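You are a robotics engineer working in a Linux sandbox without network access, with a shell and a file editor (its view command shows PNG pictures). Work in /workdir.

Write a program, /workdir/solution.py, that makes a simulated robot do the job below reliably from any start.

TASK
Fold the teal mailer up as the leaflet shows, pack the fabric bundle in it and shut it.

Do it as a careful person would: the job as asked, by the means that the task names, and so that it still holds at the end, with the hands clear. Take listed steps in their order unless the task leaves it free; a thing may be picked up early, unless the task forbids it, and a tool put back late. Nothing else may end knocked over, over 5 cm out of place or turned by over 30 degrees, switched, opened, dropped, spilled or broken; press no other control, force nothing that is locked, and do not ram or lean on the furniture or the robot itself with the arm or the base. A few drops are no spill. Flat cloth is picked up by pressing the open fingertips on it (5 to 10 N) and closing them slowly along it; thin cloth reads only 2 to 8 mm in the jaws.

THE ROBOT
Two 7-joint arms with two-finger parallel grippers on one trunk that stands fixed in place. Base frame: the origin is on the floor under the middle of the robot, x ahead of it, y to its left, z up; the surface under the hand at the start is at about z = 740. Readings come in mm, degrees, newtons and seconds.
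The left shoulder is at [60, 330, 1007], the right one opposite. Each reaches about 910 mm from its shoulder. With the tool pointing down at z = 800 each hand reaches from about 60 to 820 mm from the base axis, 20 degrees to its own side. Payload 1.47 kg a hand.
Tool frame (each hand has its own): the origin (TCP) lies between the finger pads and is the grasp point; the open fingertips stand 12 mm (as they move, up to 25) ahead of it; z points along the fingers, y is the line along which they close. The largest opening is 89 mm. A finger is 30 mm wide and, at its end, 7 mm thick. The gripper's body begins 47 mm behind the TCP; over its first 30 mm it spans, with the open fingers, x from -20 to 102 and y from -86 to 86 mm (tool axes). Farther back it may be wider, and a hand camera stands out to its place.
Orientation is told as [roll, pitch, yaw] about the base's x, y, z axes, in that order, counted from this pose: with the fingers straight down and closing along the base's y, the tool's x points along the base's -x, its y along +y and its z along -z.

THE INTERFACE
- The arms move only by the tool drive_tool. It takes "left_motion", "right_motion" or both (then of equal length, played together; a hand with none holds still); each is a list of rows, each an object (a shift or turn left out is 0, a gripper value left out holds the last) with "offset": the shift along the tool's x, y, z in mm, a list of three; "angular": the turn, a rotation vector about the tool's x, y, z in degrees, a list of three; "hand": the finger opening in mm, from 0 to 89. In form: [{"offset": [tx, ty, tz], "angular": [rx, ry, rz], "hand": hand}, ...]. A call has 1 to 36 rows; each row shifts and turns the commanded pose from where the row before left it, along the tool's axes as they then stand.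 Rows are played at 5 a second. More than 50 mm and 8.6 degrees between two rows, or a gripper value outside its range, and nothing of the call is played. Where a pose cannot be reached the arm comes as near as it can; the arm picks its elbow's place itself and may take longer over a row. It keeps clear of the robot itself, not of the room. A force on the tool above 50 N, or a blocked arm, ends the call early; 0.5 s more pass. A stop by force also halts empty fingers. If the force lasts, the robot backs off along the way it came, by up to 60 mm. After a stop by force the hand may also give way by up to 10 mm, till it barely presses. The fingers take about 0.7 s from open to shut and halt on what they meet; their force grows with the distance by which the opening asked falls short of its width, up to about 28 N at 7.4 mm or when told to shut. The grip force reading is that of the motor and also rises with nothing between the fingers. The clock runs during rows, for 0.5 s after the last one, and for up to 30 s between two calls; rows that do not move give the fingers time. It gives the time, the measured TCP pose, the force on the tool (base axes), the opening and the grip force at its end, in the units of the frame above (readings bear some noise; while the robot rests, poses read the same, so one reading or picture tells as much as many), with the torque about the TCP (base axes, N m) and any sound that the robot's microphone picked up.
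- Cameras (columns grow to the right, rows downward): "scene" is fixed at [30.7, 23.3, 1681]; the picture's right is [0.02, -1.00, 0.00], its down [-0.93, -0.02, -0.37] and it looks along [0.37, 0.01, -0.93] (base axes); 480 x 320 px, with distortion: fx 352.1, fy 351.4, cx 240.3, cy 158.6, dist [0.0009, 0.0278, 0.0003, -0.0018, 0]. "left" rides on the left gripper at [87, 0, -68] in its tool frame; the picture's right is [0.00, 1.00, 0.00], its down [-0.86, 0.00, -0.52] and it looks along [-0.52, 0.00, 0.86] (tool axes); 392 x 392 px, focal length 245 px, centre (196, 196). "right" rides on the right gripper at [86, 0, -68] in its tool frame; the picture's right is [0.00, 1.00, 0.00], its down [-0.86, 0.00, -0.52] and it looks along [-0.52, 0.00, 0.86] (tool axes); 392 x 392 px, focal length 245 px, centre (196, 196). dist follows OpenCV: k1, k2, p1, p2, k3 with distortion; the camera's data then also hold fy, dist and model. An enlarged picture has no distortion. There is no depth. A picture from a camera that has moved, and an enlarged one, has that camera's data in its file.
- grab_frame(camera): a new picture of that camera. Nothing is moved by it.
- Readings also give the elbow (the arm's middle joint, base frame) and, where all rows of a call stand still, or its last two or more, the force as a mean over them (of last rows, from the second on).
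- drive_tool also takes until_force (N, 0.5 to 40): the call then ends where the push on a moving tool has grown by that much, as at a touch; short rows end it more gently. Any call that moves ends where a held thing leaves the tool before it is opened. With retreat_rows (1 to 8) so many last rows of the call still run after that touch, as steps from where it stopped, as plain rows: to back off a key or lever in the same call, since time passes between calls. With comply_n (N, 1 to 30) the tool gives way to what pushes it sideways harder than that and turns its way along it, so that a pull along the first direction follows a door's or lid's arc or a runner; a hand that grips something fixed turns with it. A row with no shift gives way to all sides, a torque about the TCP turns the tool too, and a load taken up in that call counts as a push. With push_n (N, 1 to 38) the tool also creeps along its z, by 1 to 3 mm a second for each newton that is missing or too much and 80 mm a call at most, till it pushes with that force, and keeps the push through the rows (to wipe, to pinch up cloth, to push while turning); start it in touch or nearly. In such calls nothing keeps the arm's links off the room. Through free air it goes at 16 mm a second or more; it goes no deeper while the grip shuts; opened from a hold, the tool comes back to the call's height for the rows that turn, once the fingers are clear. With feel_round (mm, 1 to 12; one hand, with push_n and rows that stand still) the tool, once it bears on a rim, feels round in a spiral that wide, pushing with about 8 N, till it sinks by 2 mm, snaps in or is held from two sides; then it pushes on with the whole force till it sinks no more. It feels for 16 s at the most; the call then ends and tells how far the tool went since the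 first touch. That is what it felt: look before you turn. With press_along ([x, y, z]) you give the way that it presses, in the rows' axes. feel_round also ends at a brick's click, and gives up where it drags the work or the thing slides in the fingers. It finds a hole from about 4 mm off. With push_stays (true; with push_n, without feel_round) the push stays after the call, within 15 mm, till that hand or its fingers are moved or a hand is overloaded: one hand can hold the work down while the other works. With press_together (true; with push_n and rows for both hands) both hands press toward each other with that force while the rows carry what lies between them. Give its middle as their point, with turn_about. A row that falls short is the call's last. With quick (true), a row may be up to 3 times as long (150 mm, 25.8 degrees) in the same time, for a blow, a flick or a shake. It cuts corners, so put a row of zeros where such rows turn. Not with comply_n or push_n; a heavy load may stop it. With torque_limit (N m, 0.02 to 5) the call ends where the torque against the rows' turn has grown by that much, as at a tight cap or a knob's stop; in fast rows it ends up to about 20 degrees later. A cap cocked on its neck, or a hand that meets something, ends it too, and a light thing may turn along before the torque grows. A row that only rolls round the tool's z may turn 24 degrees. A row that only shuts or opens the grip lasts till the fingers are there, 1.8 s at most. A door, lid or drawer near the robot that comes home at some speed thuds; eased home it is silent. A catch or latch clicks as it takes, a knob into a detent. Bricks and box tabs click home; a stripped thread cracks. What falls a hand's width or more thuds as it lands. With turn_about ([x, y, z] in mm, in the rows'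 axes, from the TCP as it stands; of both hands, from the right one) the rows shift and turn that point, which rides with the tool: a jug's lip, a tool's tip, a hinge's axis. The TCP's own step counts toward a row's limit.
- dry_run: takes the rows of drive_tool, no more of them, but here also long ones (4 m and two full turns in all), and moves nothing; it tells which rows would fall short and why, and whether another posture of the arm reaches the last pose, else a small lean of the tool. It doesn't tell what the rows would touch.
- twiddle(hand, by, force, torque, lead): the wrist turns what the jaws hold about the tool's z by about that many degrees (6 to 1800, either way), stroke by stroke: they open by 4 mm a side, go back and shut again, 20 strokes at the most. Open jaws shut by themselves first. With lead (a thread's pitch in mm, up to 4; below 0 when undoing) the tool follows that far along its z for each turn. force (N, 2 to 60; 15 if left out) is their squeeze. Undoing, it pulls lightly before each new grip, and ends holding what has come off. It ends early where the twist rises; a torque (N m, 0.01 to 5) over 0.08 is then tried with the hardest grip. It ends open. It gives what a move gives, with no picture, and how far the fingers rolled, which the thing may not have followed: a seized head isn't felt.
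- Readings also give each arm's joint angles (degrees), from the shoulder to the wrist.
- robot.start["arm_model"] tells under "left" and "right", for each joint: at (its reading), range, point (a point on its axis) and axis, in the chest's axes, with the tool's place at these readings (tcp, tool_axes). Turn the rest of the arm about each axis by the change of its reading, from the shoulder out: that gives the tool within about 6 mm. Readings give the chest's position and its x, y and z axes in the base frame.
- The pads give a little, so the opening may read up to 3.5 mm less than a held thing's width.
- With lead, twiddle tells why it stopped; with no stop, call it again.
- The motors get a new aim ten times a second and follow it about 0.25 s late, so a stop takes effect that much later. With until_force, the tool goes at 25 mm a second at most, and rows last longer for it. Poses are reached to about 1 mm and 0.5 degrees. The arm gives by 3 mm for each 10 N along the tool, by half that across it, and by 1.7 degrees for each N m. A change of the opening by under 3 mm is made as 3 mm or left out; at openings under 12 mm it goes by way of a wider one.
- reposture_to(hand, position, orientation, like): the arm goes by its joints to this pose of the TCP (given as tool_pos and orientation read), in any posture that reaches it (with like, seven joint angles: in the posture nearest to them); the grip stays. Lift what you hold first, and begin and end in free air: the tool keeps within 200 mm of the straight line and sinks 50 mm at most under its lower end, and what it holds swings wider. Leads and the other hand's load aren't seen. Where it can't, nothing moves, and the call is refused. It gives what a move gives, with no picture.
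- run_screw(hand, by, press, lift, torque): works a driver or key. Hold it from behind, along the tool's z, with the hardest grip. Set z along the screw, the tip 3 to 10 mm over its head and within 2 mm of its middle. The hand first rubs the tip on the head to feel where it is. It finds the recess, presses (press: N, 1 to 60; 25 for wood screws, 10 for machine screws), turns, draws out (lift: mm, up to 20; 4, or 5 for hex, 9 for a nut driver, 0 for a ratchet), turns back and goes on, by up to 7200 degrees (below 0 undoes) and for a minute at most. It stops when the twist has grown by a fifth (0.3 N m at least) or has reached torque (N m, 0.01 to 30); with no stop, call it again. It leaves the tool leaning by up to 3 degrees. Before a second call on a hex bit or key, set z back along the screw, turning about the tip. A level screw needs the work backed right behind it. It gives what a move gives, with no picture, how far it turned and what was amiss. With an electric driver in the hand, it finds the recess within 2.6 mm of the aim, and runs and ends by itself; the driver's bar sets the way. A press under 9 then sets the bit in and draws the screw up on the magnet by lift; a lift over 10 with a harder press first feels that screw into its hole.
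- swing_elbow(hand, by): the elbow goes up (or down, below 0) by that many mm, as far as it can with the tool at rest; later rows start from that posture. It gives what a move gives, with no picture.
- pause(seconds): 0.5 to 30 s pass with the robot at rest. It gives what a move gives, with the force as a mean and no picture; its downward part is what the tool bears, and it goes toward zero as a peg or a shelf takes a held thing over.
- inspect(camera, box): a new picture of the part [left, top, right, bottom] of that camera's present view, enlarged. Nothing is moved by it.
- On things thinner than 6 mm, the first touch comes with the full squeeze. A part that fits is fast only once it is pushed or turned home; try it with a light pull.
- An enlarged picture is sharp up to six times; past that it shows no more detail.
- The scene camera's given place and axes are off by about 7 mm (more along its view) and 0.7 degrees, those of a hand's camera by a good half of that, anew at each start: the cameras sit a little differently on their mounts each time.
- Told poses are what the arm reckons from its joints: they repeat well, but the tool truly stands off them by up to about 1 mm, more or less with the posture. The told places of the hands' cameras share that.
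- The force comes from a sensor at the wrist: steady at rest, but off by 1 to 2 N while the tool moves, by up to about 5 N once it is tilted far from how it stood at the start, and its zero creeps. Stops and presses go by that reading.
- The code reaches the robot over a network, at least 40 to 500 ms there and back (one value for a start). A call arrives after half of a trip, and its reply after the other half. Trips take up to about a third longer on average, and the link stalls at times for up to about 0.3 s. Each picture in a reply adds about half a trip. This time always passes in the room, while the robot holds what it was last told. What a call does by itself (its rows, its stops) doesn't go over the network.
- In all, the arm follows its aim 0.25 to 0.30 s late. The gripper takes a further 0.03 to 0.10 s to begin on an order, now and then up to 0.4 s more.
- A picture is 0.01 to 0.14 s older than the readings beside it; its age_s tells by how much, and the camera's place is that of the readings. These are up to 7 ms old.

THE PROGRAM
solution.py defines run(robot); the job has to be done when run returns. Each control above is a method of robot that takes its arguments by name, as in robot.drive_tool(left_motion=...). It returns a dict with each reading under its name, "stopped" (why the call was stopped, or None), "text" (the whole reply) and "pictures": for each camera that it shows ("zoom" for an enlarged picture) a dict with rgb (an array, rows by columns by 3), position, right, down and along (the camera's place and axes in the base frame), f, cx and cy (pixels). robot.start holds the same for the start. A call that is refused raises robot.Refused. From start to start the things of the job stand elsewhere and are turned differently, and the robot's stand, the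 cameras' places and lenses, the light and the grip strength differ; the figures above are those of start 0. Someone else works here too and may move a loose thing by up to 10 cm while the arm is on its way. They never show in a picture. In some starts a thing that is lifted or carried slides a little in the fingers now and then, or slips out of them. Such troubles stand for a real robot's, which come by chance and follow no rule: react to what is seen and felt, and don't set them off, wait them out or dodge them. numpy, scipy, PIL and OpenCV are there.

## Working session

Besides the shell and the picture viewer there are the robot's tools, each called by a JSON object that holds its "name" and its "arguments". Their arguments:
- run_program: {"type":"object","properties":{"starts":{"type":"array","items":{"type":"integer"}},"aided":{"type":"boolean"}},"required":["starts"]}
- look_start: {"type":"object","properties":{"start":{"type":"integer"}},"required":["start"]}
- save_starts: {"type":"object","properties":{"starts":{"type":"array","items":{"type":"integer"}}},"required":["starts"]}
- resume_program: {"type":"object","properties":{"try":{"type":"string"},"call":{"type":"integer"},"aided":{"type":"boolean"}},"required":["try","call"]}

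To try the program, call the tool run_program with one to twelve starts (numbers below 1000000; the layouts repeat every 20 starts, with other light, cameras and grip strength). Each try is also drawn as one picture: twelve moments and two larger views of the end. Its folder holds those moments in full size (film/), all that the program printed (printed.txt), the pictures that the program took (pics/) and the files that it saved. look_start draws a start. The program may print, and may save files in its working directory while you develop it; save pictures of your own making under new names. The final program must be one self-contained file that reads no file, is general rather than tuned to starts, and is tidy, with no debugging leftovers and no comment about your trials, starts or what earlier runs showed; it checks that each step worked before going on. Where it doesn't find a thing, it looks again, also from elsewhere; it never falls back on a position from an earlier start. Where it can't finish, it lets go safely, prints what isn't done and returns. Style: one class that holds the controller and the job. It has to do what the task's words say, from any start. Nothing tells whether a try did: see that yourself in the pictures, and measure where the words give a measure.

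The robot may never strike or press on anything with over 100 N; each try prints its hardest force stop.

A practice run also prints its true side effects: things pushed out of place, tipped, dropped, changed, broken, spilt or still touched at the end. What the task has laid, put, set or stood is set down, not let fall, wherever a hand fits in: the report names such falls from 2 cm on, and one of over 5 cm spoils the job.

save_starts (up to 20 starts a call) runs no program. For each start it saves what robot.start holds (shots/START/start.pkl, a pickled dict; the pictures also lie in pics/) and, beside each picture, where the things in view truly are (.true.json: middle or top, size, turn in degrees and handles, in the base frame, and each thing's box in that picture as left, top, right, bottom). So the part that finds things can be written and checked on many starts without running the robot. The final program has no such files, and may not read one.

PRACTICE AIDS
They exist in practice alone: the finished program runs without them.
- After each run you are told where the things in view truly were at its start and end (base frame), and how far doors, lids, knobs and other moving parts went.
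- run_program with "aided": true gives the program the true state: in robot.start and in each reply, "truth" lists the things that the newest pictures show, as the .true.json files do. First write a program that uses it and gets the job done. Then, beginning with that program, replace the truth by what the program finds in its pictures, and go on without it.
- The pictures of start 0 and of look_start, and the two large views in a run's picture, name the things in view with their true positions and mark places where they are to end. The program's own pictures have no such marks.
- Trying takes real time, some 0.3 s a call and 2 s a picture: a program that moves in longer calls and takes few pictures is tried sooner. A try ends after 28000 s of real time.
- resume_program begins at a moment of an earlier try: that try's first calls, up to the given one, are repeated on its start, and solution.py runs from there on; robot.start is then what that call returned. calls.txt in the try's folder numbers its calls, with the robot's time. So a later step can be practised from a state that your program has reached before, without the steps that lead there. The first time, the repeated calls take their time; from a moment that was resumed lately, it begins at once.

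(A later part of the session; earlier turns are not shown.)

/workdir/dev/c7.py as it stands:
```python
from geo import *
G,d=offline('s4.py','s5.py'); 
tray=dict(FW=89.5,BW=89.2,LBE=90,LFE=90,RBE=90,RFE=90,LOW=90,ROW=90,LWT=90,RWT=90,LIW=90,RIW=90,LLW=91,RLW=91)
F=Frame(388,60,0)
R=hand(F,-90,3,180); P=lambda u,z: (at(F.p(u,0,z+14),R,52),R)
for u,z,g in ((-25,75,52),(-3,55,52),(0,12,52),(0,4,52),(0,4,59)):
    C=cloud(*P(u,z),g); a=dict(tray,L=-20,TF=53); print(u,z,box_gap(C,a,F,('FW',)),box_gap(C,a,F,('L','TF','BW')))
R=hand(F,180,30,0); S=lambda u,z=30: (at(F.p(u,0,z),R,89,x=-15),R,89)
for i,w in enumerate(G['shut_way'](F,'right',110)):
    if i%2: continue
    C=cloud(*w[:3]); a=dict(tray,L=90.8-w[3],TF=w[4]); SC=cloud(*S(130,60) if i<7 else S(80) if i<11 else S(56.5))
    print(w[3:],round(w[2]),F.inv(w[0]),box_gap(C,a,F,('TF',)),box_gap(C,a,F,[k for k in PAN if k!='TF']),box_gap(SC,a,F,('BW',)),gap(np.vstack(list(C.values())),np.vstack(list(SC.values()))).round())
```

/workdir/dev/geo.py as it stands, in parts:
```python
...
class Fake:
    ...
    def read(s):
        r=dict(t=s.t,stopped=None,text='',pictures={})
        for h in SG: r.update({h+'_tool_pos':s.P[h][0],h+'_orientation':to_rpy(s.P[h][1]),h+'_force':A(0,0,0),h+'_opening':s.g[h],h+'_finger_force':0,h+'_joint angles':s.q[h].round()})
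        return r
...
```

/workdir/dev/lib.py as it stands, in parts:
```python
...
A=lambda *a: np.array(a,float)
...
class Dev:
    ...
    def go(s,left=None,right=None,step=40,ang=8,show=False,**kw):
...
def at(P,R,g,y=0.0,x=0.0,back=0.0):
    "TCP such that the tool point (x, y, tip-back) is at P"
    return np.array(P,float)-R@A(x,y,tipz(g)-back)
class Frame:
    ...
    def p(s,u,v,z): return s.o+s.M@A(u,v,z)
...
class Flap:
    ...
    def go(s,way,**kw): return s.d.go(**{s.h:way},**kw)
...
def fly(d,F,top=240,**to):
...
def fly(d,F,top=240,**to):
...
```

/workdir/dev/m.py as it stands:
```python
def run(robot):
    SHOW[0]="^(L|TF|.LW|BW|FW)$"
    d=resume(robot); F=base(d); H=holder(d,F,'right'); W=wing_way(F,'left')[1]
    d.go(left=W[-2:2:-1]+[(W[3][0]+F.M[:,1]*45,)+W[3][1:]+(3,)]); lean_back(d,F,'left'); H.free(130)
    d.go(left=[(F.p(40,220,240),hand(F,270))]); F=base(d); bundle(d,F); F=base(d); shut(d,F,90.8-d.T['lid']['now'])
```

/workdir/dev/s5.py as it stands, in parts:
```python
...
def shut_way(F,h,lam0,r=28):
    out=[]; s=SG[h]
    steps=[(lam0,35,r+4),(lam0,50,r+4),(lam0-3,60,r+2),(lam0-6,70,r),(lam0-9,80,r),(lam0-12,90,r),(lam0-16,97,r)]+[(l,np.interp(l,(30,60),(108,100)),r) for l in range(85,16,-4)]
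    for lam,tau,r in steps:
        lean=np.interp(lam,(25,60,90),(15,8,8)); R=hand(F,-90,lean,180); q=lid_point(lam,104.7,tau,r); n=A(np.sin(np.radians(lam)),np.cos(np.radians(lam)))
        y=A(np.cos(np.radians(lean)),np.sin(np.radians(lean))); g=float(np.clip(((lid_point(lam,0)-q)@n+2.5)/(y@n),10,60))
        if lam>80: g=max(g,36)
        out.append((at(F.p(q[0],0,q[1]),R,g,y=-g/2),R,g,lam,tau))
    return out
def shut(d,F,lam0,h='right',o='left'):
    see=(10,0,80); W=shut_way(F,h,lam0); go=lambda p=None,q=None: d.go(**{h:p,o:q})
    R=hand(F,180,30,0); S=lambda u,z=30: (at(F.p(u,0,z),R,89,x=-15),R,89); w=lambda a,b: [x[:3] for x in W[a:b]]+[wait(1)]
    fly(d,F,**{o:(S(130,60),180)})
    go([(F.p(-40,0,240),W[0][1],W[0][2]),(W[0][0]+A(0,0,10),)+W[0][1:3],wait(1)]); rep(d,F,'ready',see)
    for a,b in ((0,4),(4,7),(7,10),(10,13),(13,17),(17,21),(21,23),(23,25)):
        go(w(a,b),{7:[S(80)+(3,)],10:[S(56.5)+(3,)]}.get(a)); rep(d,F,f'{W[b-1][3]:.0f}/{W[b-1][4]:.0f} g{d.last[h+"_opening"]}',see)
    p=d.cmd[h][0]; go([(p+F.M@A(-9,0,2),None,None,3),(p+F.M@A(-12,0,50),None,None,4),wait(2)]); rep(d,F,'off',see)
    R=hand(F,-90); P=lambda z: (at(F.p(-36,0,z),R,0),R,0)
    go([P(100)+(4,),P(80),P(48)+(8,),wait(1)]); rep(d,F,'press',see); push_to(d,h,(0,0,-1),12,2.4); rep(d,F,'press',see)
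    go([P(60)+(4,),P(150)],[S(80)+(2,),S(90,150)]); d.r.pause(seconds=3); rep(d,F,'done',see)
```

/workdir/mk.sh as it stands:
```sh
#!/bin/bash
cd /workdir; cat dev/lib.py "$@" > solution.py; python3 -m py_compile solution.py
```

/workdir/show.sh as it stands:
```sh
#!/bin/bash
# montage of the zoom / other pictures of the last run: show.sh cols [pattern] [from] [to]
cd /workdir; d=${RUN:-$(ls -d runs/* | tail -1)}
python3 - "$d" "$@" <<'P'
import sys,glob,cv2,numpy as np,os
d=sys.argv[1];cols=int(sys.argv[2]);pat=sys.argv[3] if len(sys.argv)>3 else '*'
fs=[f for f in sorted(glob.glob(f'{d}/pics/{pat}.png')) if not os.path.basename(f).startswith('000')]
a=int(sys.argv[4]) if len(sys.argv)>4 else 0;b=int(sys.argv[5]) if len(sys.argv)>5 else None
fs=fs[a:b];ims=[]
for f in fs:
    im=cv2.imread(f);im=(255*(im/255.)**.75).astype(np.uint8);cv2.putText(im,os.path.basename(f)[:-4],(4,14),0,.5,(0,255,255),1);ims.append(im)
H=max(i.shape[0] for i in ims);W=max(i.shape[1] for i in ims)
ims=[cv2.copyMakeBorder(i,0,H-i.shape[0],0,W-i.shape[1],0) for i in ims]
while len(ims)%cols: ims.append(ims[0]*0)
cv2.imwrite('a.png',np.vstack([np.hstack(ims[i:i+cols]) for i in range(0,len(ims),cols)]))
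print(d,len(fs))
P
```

```bash
cd /workdir/dev; python3 - <<'E'
s=open('s5.py').read()
s=s.replace("np.interp(lam,(25,60,90),(15,8,8))","np.interp(lam,(25,60,75,110),(15,8,-3,-35))").replace("if lam>80: g=max(g,36)","if lam>70: g=max(g,36)")
s=s.replace("fly(d,F,**{o:(S(130,60),180)})","fly(d,F,**{o:(S(130,60,190),180)})").replace("S=lambda u,z=30: (at(F.p(u,0,z),R,89,x=-15),R,89); w=","S=lambda u,z=30,v=0: (at(F.p(u,v,z),R,89,x=-15),R,89); w=")
s=s.replace("go([(F.p(-40,0,240),W[0][1],W[0][2]),(W[0][0]+A(0,0,10),)","go([(F.p(-40,0,250),None),(W[0][0]+A(0,0,45),)+W[0][1:3],(W[0][0]+A(0,0,10),)")
s=s.replace("((0,4),(4,7),(7,10),(10,13),(13,17),(17,21),(21,23),(23,25))","((0,4),(4,7),(7,12),(12,13),(13,17),(17,21),(21,23),(23,25))").replace("go(w(a,b),{7:[S(80)+(3,)],10:[S(56.5)+(3,)]}.get(a));","a==12 and go(None,[S(110,50),S(70)+(2,),S(56.5)+(3,)]); go(w(a,b));")
open('s5.py','w').write(s)
s=open('c7.py').read()
s=s.replace("S=lambda u,z=30: (at(F.p(u,0,z)","S=lambda u,z=30,v=0: (at(F.p(u,v,z)").replace("S(130,60) if i<7 else S(80) if i<11 else S(56.5)","S(130,60,190) if i<12 else S(56.5)")
open('c7.py','w').write(s)
E
python3 c7.py | sed 's/np.float64//g; s/\([0-9]\.[0-9]\)[0-9]*/\1/g' | tail -13; cd ..; ./mk.sh dev/s4.py dev/s5.py dev/m.py
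```

```text
(110, 35) 36 [112.2   0.  187.8] ((23.3), 'finger', 'L') ((-0.9), 'finger', 'TF') ((72.1), 'knuckle', 'L') 48.0
(107, 60) 36 [ 94.    0.  182.6] ((10.0), 'finger', 'L') ((-0.5), 'finger', 'TF') ((75.7), 'knuckle', 'L') 61.0
(101, 80) 36 [ 75.9   0.  176.4] ((5.7), 'finger', 'L') ((0.1), 'finger', 'TF') ((81.7), 'finger', 'LOW') 79.0
(94, 97) 36 [ 59.1   0.  169.5] ((4.9), 'finger', 'L') ((0.2), 'finger', 'TF') ((81.7), 'finger', 'LOW') 97.0
(81, (100.0)) 36 [ 32.6   0.  165.6] ((4.8), 'finger', 'L') ((0.2), 'finger', 'TF') ((81.7), 'finger', 'LOW') 127.0
(73, (100.0)) 36 [ 16.9   0.  161.1] ((4.6), 'finger', 'L') ((0.2), 'finger', 'TF') ((81.7), 'finger', 'LOW') 140.0
(65, (100.0)) 34 [  1.6   0.  154.3] ((2.3), 'finger', 'L') ((0.2), 'finger', 'TF') ((9.3), 'finger', 'L') 45.0
(57, (100.8)) 35 [-10.2   0.  144.8] ((2.4), 'finger', 'L') ((0.3), 'finger', 'TF') ((9.3), 'finger', 'L') 53.0
(49, (102.9)) 37 [-18.1   0.  132.9] ((2.6), 'finger', 'L') ((0.3), 'finger', 'TF') ((9.3), 'finger', 'L') 56.0
(41, (105.0)) 39 [-23.7   0.  120.2] ((2.2), 'finger', 'L') ((0.0), 'finger', 'TF') ((9.3), 'finger', 'L') 58.0
(33, (107.2)) 43 [-26.9   0.  107. ] ((2.5), 'finger', 'L') ((0.2), 'finger', 'TF') ((9.3), 'finger', 'L') 57.0
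(25, (108.0)) 48 [-27.9   0.   93.6] ((2.3), 'finger', 'L') ((0.0), 'finger', 'TF') ((9.3), 'finger', 'L') 55.0
(17, (108.0)) 59 [-23.8   0.   79.2] ((0.5), 'finger', 'FW') ((0.4), 'finger', 'TF') ((9.3), 'finger', 'L') 44.0
```

{"name": "resume_program", "arguments": {"try": "050_start15", "call": 270, "aided": true}}

```text
start 15: the program ran to its end; ended at 651 s after 59 calls; force stops 0; side effects: none; picture: runs/051_start15/film.png
truly, at the start (base frame, mm): teal mailer middle [398.0, 80.0, 741.0], turned -92.0 degrees; fabric bundle middle [529.0, -235.0, 755.0], turned 160.0 degrees; teal mailer inside top [402.0, 80.0, 743.0], turned -92.0 degrees; teal mailer left outer wall middle [402.0, 207.0, 741.0], turned to 0.0 degrees (shut 90.0, open 0.0); teal mailer left back ear middle [478.0, 201.0, 741.0], turned to 0.0 degrees (shut 90.0, open 0.0); teal mailer left wall top middle [403.0, 234.0, 741.0], turned to 0.0 degrees (shut 90.0, open 0.0); teal mailer left inner wall middle [403.0, 260.0, 741.0], turned to 0.0 degrees (shut 90.0, open 0.0); teal mailer left front ear middle [325.0, 206.0, 741.0], turned to -0.0 degrees (shut 90.0, open 0.0); teal mailer back wall middle [475.0, 78.0, 741.0], turned to -0.0 degrees (shut 90.0, open 0.0); teal mailer right inner wall middle [392.0, -100.0, 741.0], turned to 0.0 degrees (shut 90.0, open 0.0); teal mailer left lid wing middle [556.0, 184.0, 741.0], turned to 0.0 degrees (shut 90.0, open 0.0); teal mailer right wall top middle [393.0, -74.0, 741.0], turned to 0.0 degrees (shut 90.0, open 0.0); teal mailer front wall middle [320.0, 83.0, 741.0], turned to 0.0 degrees (shut 90.0, open 0.0); teal mailer right back ear middle [470.0, -45.0, 741.0], turned to 0.0 degrees (shut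 90.0, open 0.0); teal mailer right outer wall middle [394.0, -47.0, 741.0], turned to 0.0 degrees (shut 90.0, open 0.0); teal mailer lid middle [551.0, 75.0, 741.0], turned to -0.0 degrees (shut 90.0, open 0.0)
truly, at the end (base frame, mm): teal mailer middle [344.0, 33.0, 741.0], turned -77.0 degrees; fabric bundle middle [509.0, -212.0, 755.0], turned 165.0 degrees; teal mailer inside top [348.0, 34.0, 743.0], turned -77.0 degrees; teal mailer tuck flap middle [369.0, 39.0, 901.0], turned to 60.9 degrees (shut 90.0, open 0.0); teal mailer lid middle [392.0, 44.0, 841.0], turned to 4.5 degrees (shut 90.0, open 0.0); teal mailer left lid wing middle [355.0, 128.0, 841.0], turned to 98.0 degrees (shut 90.0, open 0.0); teal mailer back wall middle [396.0, 45.0, 765.0], turned to 90.5 degrees (shut 90.0, open 0.0); teal mailer left wall top middle [321.0, 131.0, 788.0], turned to 92.9 degrees (shut 90.0, open 0.0); teal mailer front wall middle [291.0, 21.0, 765.0], turned to 89.6 degrees (shut 90.0, open 0.0); teal mailer left inner wall middle [322.0, 127.0, 765.0], turned to 86.2 degrees (shut 90.0, open 0.0); teal mailer left outer wall middle [320.0, 134.0, 765.0], turned to 89.4 degrees (shut 90.0, open 0.0); teal mailer right wall top middle [367.0, -65.0, 788.0], turned to 91.1 degrees (shut 90.0, open 0.0); teal mailer right inner wall middle [366.0, -61.0, 765.0], turned to 88.0 degrees (shut 90.0, open 0.0); teal mailer right outer wall middle [368.0, -68.0, 765.0], turned to 89.4 degrees (shut 90.0, open 0.0); leaflet middle [779.0, 83.0, 873.0], turned -101.0 degrees
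truly, parts that move: teal mailer left outer wall turns from 90 (shut) to 0 (open) degrees: 0 at the start, 0 to 89.4 on the way, 89.4 at the end; teal mailer left back ear turns from 90 (shut) to 0 (open) degrees: 0 at the start, 0 to 0 on the way, 0 at the end; teal mailer left wall top turns from 90 (shut) to 0 (open) degrees: 0 at the start, 0 to 93.1 on the way, 92.9 at the end; teal mailer left inner wall turns from 90 (shut) to 0 (open) degrees: 0 at the start, 0 to 86.2 on the way, 86.2 at the end; teal mailer left front ear turns from 90 (shut) to 0 (open) degrees: -0 at the start, -0 to -0 on the way, -0 at the end; teal mailer back wall turns from 90 (shut) to 0 (open) degrees: -0 at the start, -0 to 91.6 on the way, 90.5 at the end; teal mailer right inner wall turns from 90 (shut) to 0 (open) degrees: 0 at the start, 0 to 88 on the way, 88 at the end; teal mailer left lid wing turns from 90 (shut) to 0 (open) degrees: 0 at the start, 0 to 168.7 on the way, 98 at the end
.2] r[ 2.6 -1.8 46.4]F[0.2 0.1 0.8] [ 0.2 -0. ] -89.0 BW=89 FW=90 LLW=98 L=-19 RLW=91 TF=41
down l[ 39.  220.8 239.7]F[ 0.4  0.4 -0.1] r[ 3.2 -1.8 38.5]F[-0.1  0.   0.9] [ 0.2 -0. ] -89.0 BW=89 FW=90 LLW=98 L=-19 RLW=91 TF=41
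open l[ 39.  220.8 239.7]F[ 0.7  0.2 -0.3] r[ 3.1 -1.9 38.5]F[0.  0.  0.8] [ 2.2 -0.1] -89.0 BW=89 FW=90 LLW=98 L=-19 RLW=91 TF=41
out l[ 38.9 220.7 239.7]F[ 0.2  0.1 -0.2] r[-26.8  -1.  145. ]F[0.4 0.2 1. ] [ 3.2 -0.1] -89.0 BW=89 FW=90 LLW=98 L=-19 RLW=91 TF=41
[ 113.9 -275.7   15. ] 165.0 0
reposture left 594.6 [14.7, -26.5, -3.9, 131.7, -2.0, 74.8, 12.5]
!! right hand out of reach, approached as far as the arm can: row 8 (row 8: the arm is stretched; short by 18.0 mm and 4.0 degrees)
ready l[150.4 189.3  63.9]F[ 0.7 -0.1 -0.2] r[ 99.9  -0.5 232.3]F[0.2 0.4 1.2] [ 0.2 -0.2] -89.0 BW=89 FW=90 LLW=98 L=-19 RLW=91 TF=41
104/70 g36.0 l[150.1 189.4  63.8]F[ 0.6  0.2 -0.2] r[ 73.8  -0.9 212.3]F[-0.2  0.   1.4] [ 0.2 -0.2] -89.0 BW=89 FW=90 LLW=98 L=-19 RLW=91 TF=41
94/97 g36.0 l[150.1 189.4  63.7]F[0.4 0.2 0. ] r[ 48.7  -0.5 200.4]F[0.3 0.  1.8] [-0.8 -0.2] -89.0 BW=90 FW=90 LLW=98 L=-13 RLW=91 TF=54
69/100 g33.5 l[150.1 189.4  63.8]F[0.3 0.1 0.2] r[ -1.1  -0.7 185.8]F[ 0.6 -0.5  3.6] [-7.8 -0.1] -89.0 BW=91 FW=90 LLW=98 L=-0 RLW=91 TF=69
65/100 g33.5 l[77.1 -0.8 34. ]F[ 0.6 -0.1  0. ] r[ -7.5  -0.6 181.9]F[0.3 0.  3.7] [-7.8 -0.1] -89.0 BW=91 FW=90 LLW=98 L=2 RLW=91 TF=73
49/103 g36.9 l[77.  -0.8 34. ]F[0.3 0.1 0. ] r[-25.3  -0.2 160.9]F[-1.7 -1.   6.4] [-7.8 -0.1] -89.0 BW=91 FW=90 LLW=98 L=10 RLW=91 TF=101
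33/107 g42.8 l[77.  -0.7 34. ]F[ 0.4  0.1 -0.1] r[-33.3   0.4 135.8]F[-2.   0.1  7.1] [-0.8  1.8] -89.0 BW=91 FW=90 LLW=98 L=24 RLW=91 TF=112
25/108 g48.4 l[77.3 -0.7 34. ]F[ 1.4 -0.4 -0.6] r[-33.7   0.  120.4]F[-1.4  0.3  4.6] [3.2 1.8] -89.0 BW=91 FW=90 LLW=98 L=26 RLW=91 TF=113
17/108 g59.6 l[77.4 -0.7 34. ]F[ 1.6  0.  -0.3] r[-27.3  -1.2 105.4]F[-0.9  0.2  2.6] [2.2 1.8] -89.0 BW=91 FW=90 LLW=98 L=3 RLW=91 TF=100
off l[76.8 -0.9 33.9]F[ 0.2 -0.2  0. ] r[-42.6  -1.  153.5]F[0.2 0.3 0.3] [0.2 1.8] -89.0 BW=91 FW=90 LLW=98 L=1 RLW=91 TF=65
press l[76.9 -0.8 33.9]F[ 0.5  0.  -0.2] r[-38.3  -1.   97.1]F[-0.4  0.2  0.8] [0.2 1.8] -89.0 BW=91 FW=90 LLW=98 L=1 RLW=91 TF=65
press l[76.9 -0.8 33.9]F[ 0.4 -0.1  0. ] r[-37.2  -1.4  76.5]F[-0.2  0.4  0.7] [0.2 1.8] -89.0 BW=91 FW=90 LLW=98 L=1 RLW=91 TF=65
done l[ 90.5  15.1 162.6]F[ 0.1  0.2 -0.3] r[-46.2  -0.2 198.4]F[-0.2  0.3  1.1] [-48.2 -27.5] -77.0 BW=90 FW=90 LLW=98 L=4 RLW=91 TF=61
```

```bash
cd /workdir; head -12 runs/051_start15/printed.txt | cut -c1-220; cat runs/051_start15/log.txt | cut -c1-130 | head -14; ./show.sh 3 '*zoom*' 0 6
```

```text
back l[125.   80.  171.6]F[-0.2  0.5  1.2] r[-20.5  -0.2  29.1]F[-1.  -1.6 22.9] [-0.2  0. ] -89.0 BW=86 FW=90 LLW=98 L=-41 RLW=91 TF=39
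rest l[ 18.5 171.5 211.4]F[ 0.9 -0.4  0.1] r[-20.4  -0.2  29. ]F[-0.9 -1.8 23.2] [-0.2  0. ] -89.0 BW=89 FW=90 LLW=98 L=-19 RLW=91 TF=41
bundle [ 529. -235.  755.] 160.0 -20.0
grip 42.8 1.2
over l[ 39.  220.7 239.7]F[ 0.4  0.1 -0.3] r[ 0.4 -1.  89.3]F[ 0.3 -0.2  0.7] [ 0.2 -0. ] -89.0 BW=89 FW=90 LLW=98 L=-19 RLW=91 TF=41
low l[ 39.  220.8 239.7]F[ 0.5  0.1 -0.2] r[ 2.6 -1.8 46.4]F[0.2 0.1 0.8] [ 0.2 -0. ] -89.0 BW=89 FW=90 LLW=98 L=-19 RLW=91 TF=41
down l[ 39.  220.8 239.7]F[ 0.4  0.4 -0.1] r[ 3.2 -1.8 38.5]F[-0.1  0.   0.9] [ 0.2 -0. ] -89.0 BW=89 FW=90 LLW=98 L=-19 RLW=91 TF=41
open l[ 39.  220.8 239.7]F[ 0.7  0.2 -0.3] r[ 3.1 -1.9 38.5]F[0.  0.  0.8] [ 2.2 -0.1] -89.0 BW=89 FW=90 LLW=98 L=-19 RLW=91 TF=41
out l[ 38.9 220.7 239.7]F[ 0.2  0.1 -0.2] r[-26.8  -1.  145. ]F[0.4 0.2 1. ] [ 3.2 -0.1] -89.0 BW=89 FW=90 LLW=98 L=-19 RLW=91 TF=41
[ 113.9 -275.7   15. ] 165.0 0
reposture left 594.6 [14.7, -26.5, -3.9, 131.7, -2.0, 74.8, 12.5]
!! right hand out of reach, approached as far as the arm can: row 8 (row 8: the arm is stretched; short by 18.0 mm and 4.0 degrees)
1 t552.0 l* [-0.6  0.5 -0.6] F[ 0.7 -0.2 -0.2] g35.2 r  [ 6.   3.6 11.3] F[-0.9 -1.7 22.2] g0.0
2 t556.2 l* [-1.3  0.9 -0. ] F[-0.2  0.5  1.2] g0.0 r  [ 6.1  3.6 11.3] F[-1.  -1.6 22.9] g0.0
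3 t559.7 l* [-1.6  0.4 -0.8] F[ 0.9 -0.4  0.1] g0.0 r  [ 6.2  3.6 11.2] F[-0.9 -1.8 23.2] g0.0
4 t562.8 l  [-0.4  0.5 -0.5] F[ 0.5 -0.2 -0.1] g0.0 r* [ 4.1 -0.6 -1.5] F[ 0.4 -0.1  0.6] g8.0
5 t565.4 l* [-0.2  0.8 -0.1] F[ 0.6  0.4 -0.4] g0.0 r  [ 4.3 -0.3 -2. ] F[0.  0.  0.5] g8.0
6 t571.1 l  [-0.6  0.8 -0.3] F[ 0.4  0.1 -0.1] g0.0 r* [ 3.9 -0.1  4.8] F[-1.3  3.1  8.7] g85.2
7 t573.2 l  [-0.5  0.7 -0.3] F[0.3 0.1 0. ] g0.0 r* [ 4.2 -1.3  2.8] F[1.5 0.9 5.1] g42.8
8 t578.2 l  [-0.4  0.6 -0.3] F[ 0.4  0.1 -0.3] g0.0 r* [ 4.6 -0.9 -2.1] F[ 0.3 -0.2  0.7] g40.0
9 t580.9 l  [-0.4  0.7 -0.3] F[ 0.5  0.1 -0.2] g0.0 r* [ 3.8 -1.7 -2. ] F[0.2 0.1 0.8] g40.0
10 t583.4 l  [-0.4  0.7 -0.3] F[ 0.4  0.4 -0.1] g0.0 r* [ 4.4 -1.7 -1.9] F[-0.1  0.   0.9] g40.0
11 t586.0 l  [-0.4  0.7 -0.3] F[ 0.7  0.2 -0.3] g0.0 r* [ 4.3 -1.8 -1.9] F[0.  0.  0.8] g59.2
12 t589.0 l  [-0.5  0.6 -0.3] F[ 0.2  0.1 -0.2] g0.0 r* [ 4.4 -0.9 -1.4] F[0.4 0.2 1. ] g59.2
13 t591.8 l* [-1.   0.6 -0.8] F[ 0.7  0.1 -0.4] g0.0 r  [ 4.8 -0.8 -1.5] F[ 0.4 -0.1  0.7] g59.2
14 t598.1 l* [ 1.3 -0.5  0.9] F[ 0.4  0.3 -0.2] g88.8 r  [ 4.4 -0.8 -1.5] F[0.  0.1 0.8] g59.2
runs/051_start15 6
```

View /workdir/a.png

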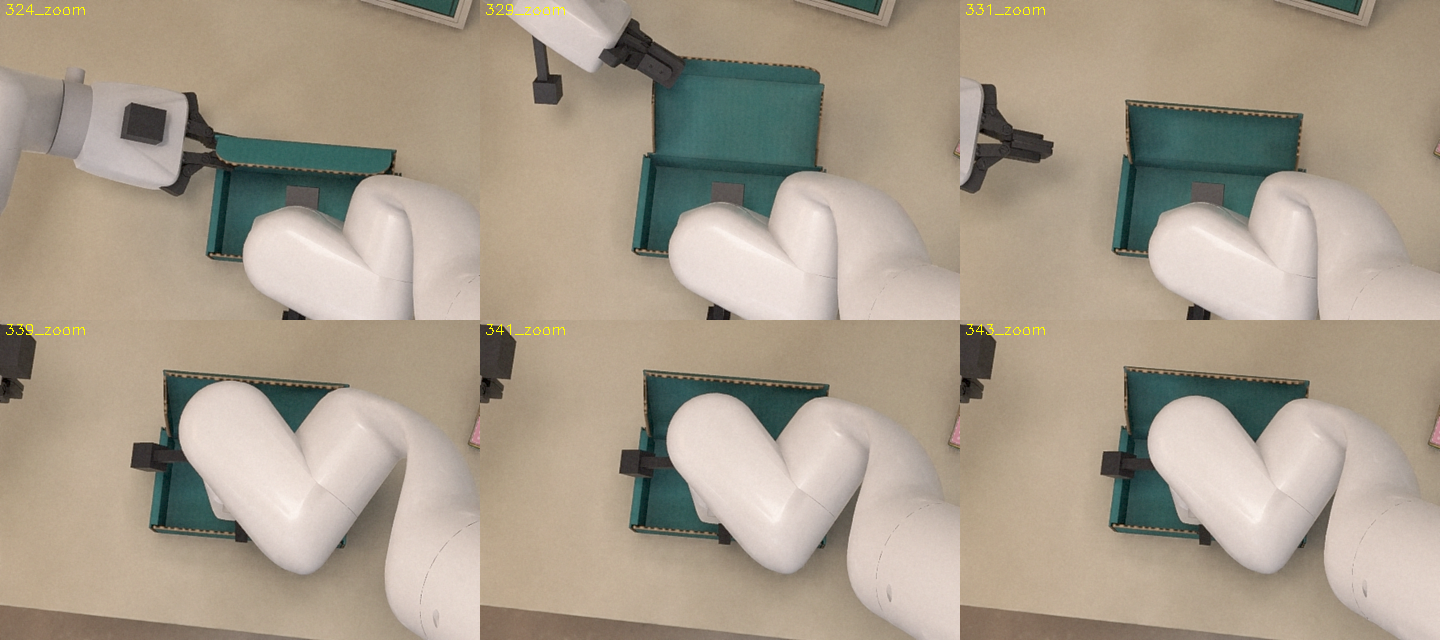

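```bash
cd /workdir; ls runs/051_start15/film | tr '\n' ' '; ls runs/051_start15/pics | grep png | sed -n '1,200p' | tr '\n' ' ' | cut -c1-1500; sed -n '271,290p' runs/051_start15/calls.txt | tr '\n' ';'
```

```text
00_460s.png 01_486s.png 02_513s.png 03_542s.png 04_546s.png 05_546s.png 06_546s.png 07_566s.png 08_566s.png 09_590s.png 10_622s.png 11_651s.png 324_zoom.png 325_scene.png 326_scene.png 329_zoom.png 331_zoom.png 334_scene.png 335_scene.png 339_zoom.png 341_zoom.png 343_zoom.png 345_zoom.png 347_zoom.png 348_scene.png 353_zoom.png 355_zoom.png 357_zoom.png 359_zoom.png 362_zoom.png 364_zoom.png 366_zoom.png 369_zoom.png 371_zoom.png 373_zoom.png 375_zoom.png 381_zoom.png 384_zoom.png 
271 545.8 s grab_frame;272 546.4 s grab_frame;273 552.0 s drive_tool;274 556.2 s drive_tool;275 556.7 s inspect;276 559.7 s drive_tool;277 560.2 s inspect;278 562.8 s drive_tool;279 565.4 s drive_tool;280 565.8 s grab_frame;281 566.5 s grab_frame;282 571.1 s drive_tool;283 573.2 s drive_tool;284 578.2 s drive_tool;285 578.6 s inspect;286 580.9 s drive_tool;287 581.4 s inspect;288 583.4 s drive_tool;289 583.8 s inspect;290 586.0 s drive_tool;
```

```bash
cd /workdir && ls && ls dev runs | head -100
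```

```text
__pycache__
a.png
all.png
b.png
dev
mk.sh
pics
runs
shots
show.sh
solution.py
start0
dev:
c1.py
c2.py
c3.py
c4.py
c5.py
c6.py
c7.py
e1.py
e10.py
e11.py
e12.py
e13.py
e2.py
e3.py
e4.py
e5.py
e6.py
e7.py
e8.py
e9.py
geo.py
kin.py
lib.py
log.txt
m.py
rect.py
s1.py
s2.py
s3.py
s4.py
s5.py

runs:
002_start1
003_start1
004_start1
005_start1
006_start1
007_start14
007_start6
008_start14
009_start14
010_start14
011_start14
012_start14
013_start14
013_start6
014_start1
015_start14
016_start14
017_start14
017_start15
018_start15
019_start11
019_start15
020_start11
020_start15
021_start11
022_start15
023_start11
023_start15
024_start11
024_start15
025_start15
025_start35
026_start15
027_start15
028_start15
029_start15
030_start15
031_start15
032_start15
033_start15
034_start15
035_start15
036_start15
037_start15
038_start15
039_start15
040_start15
041_start15
042_start15
043_start15
044_start15
045_start15
046_start15
047_start15
048_start15
049_start15
050_start15
051_start15
```

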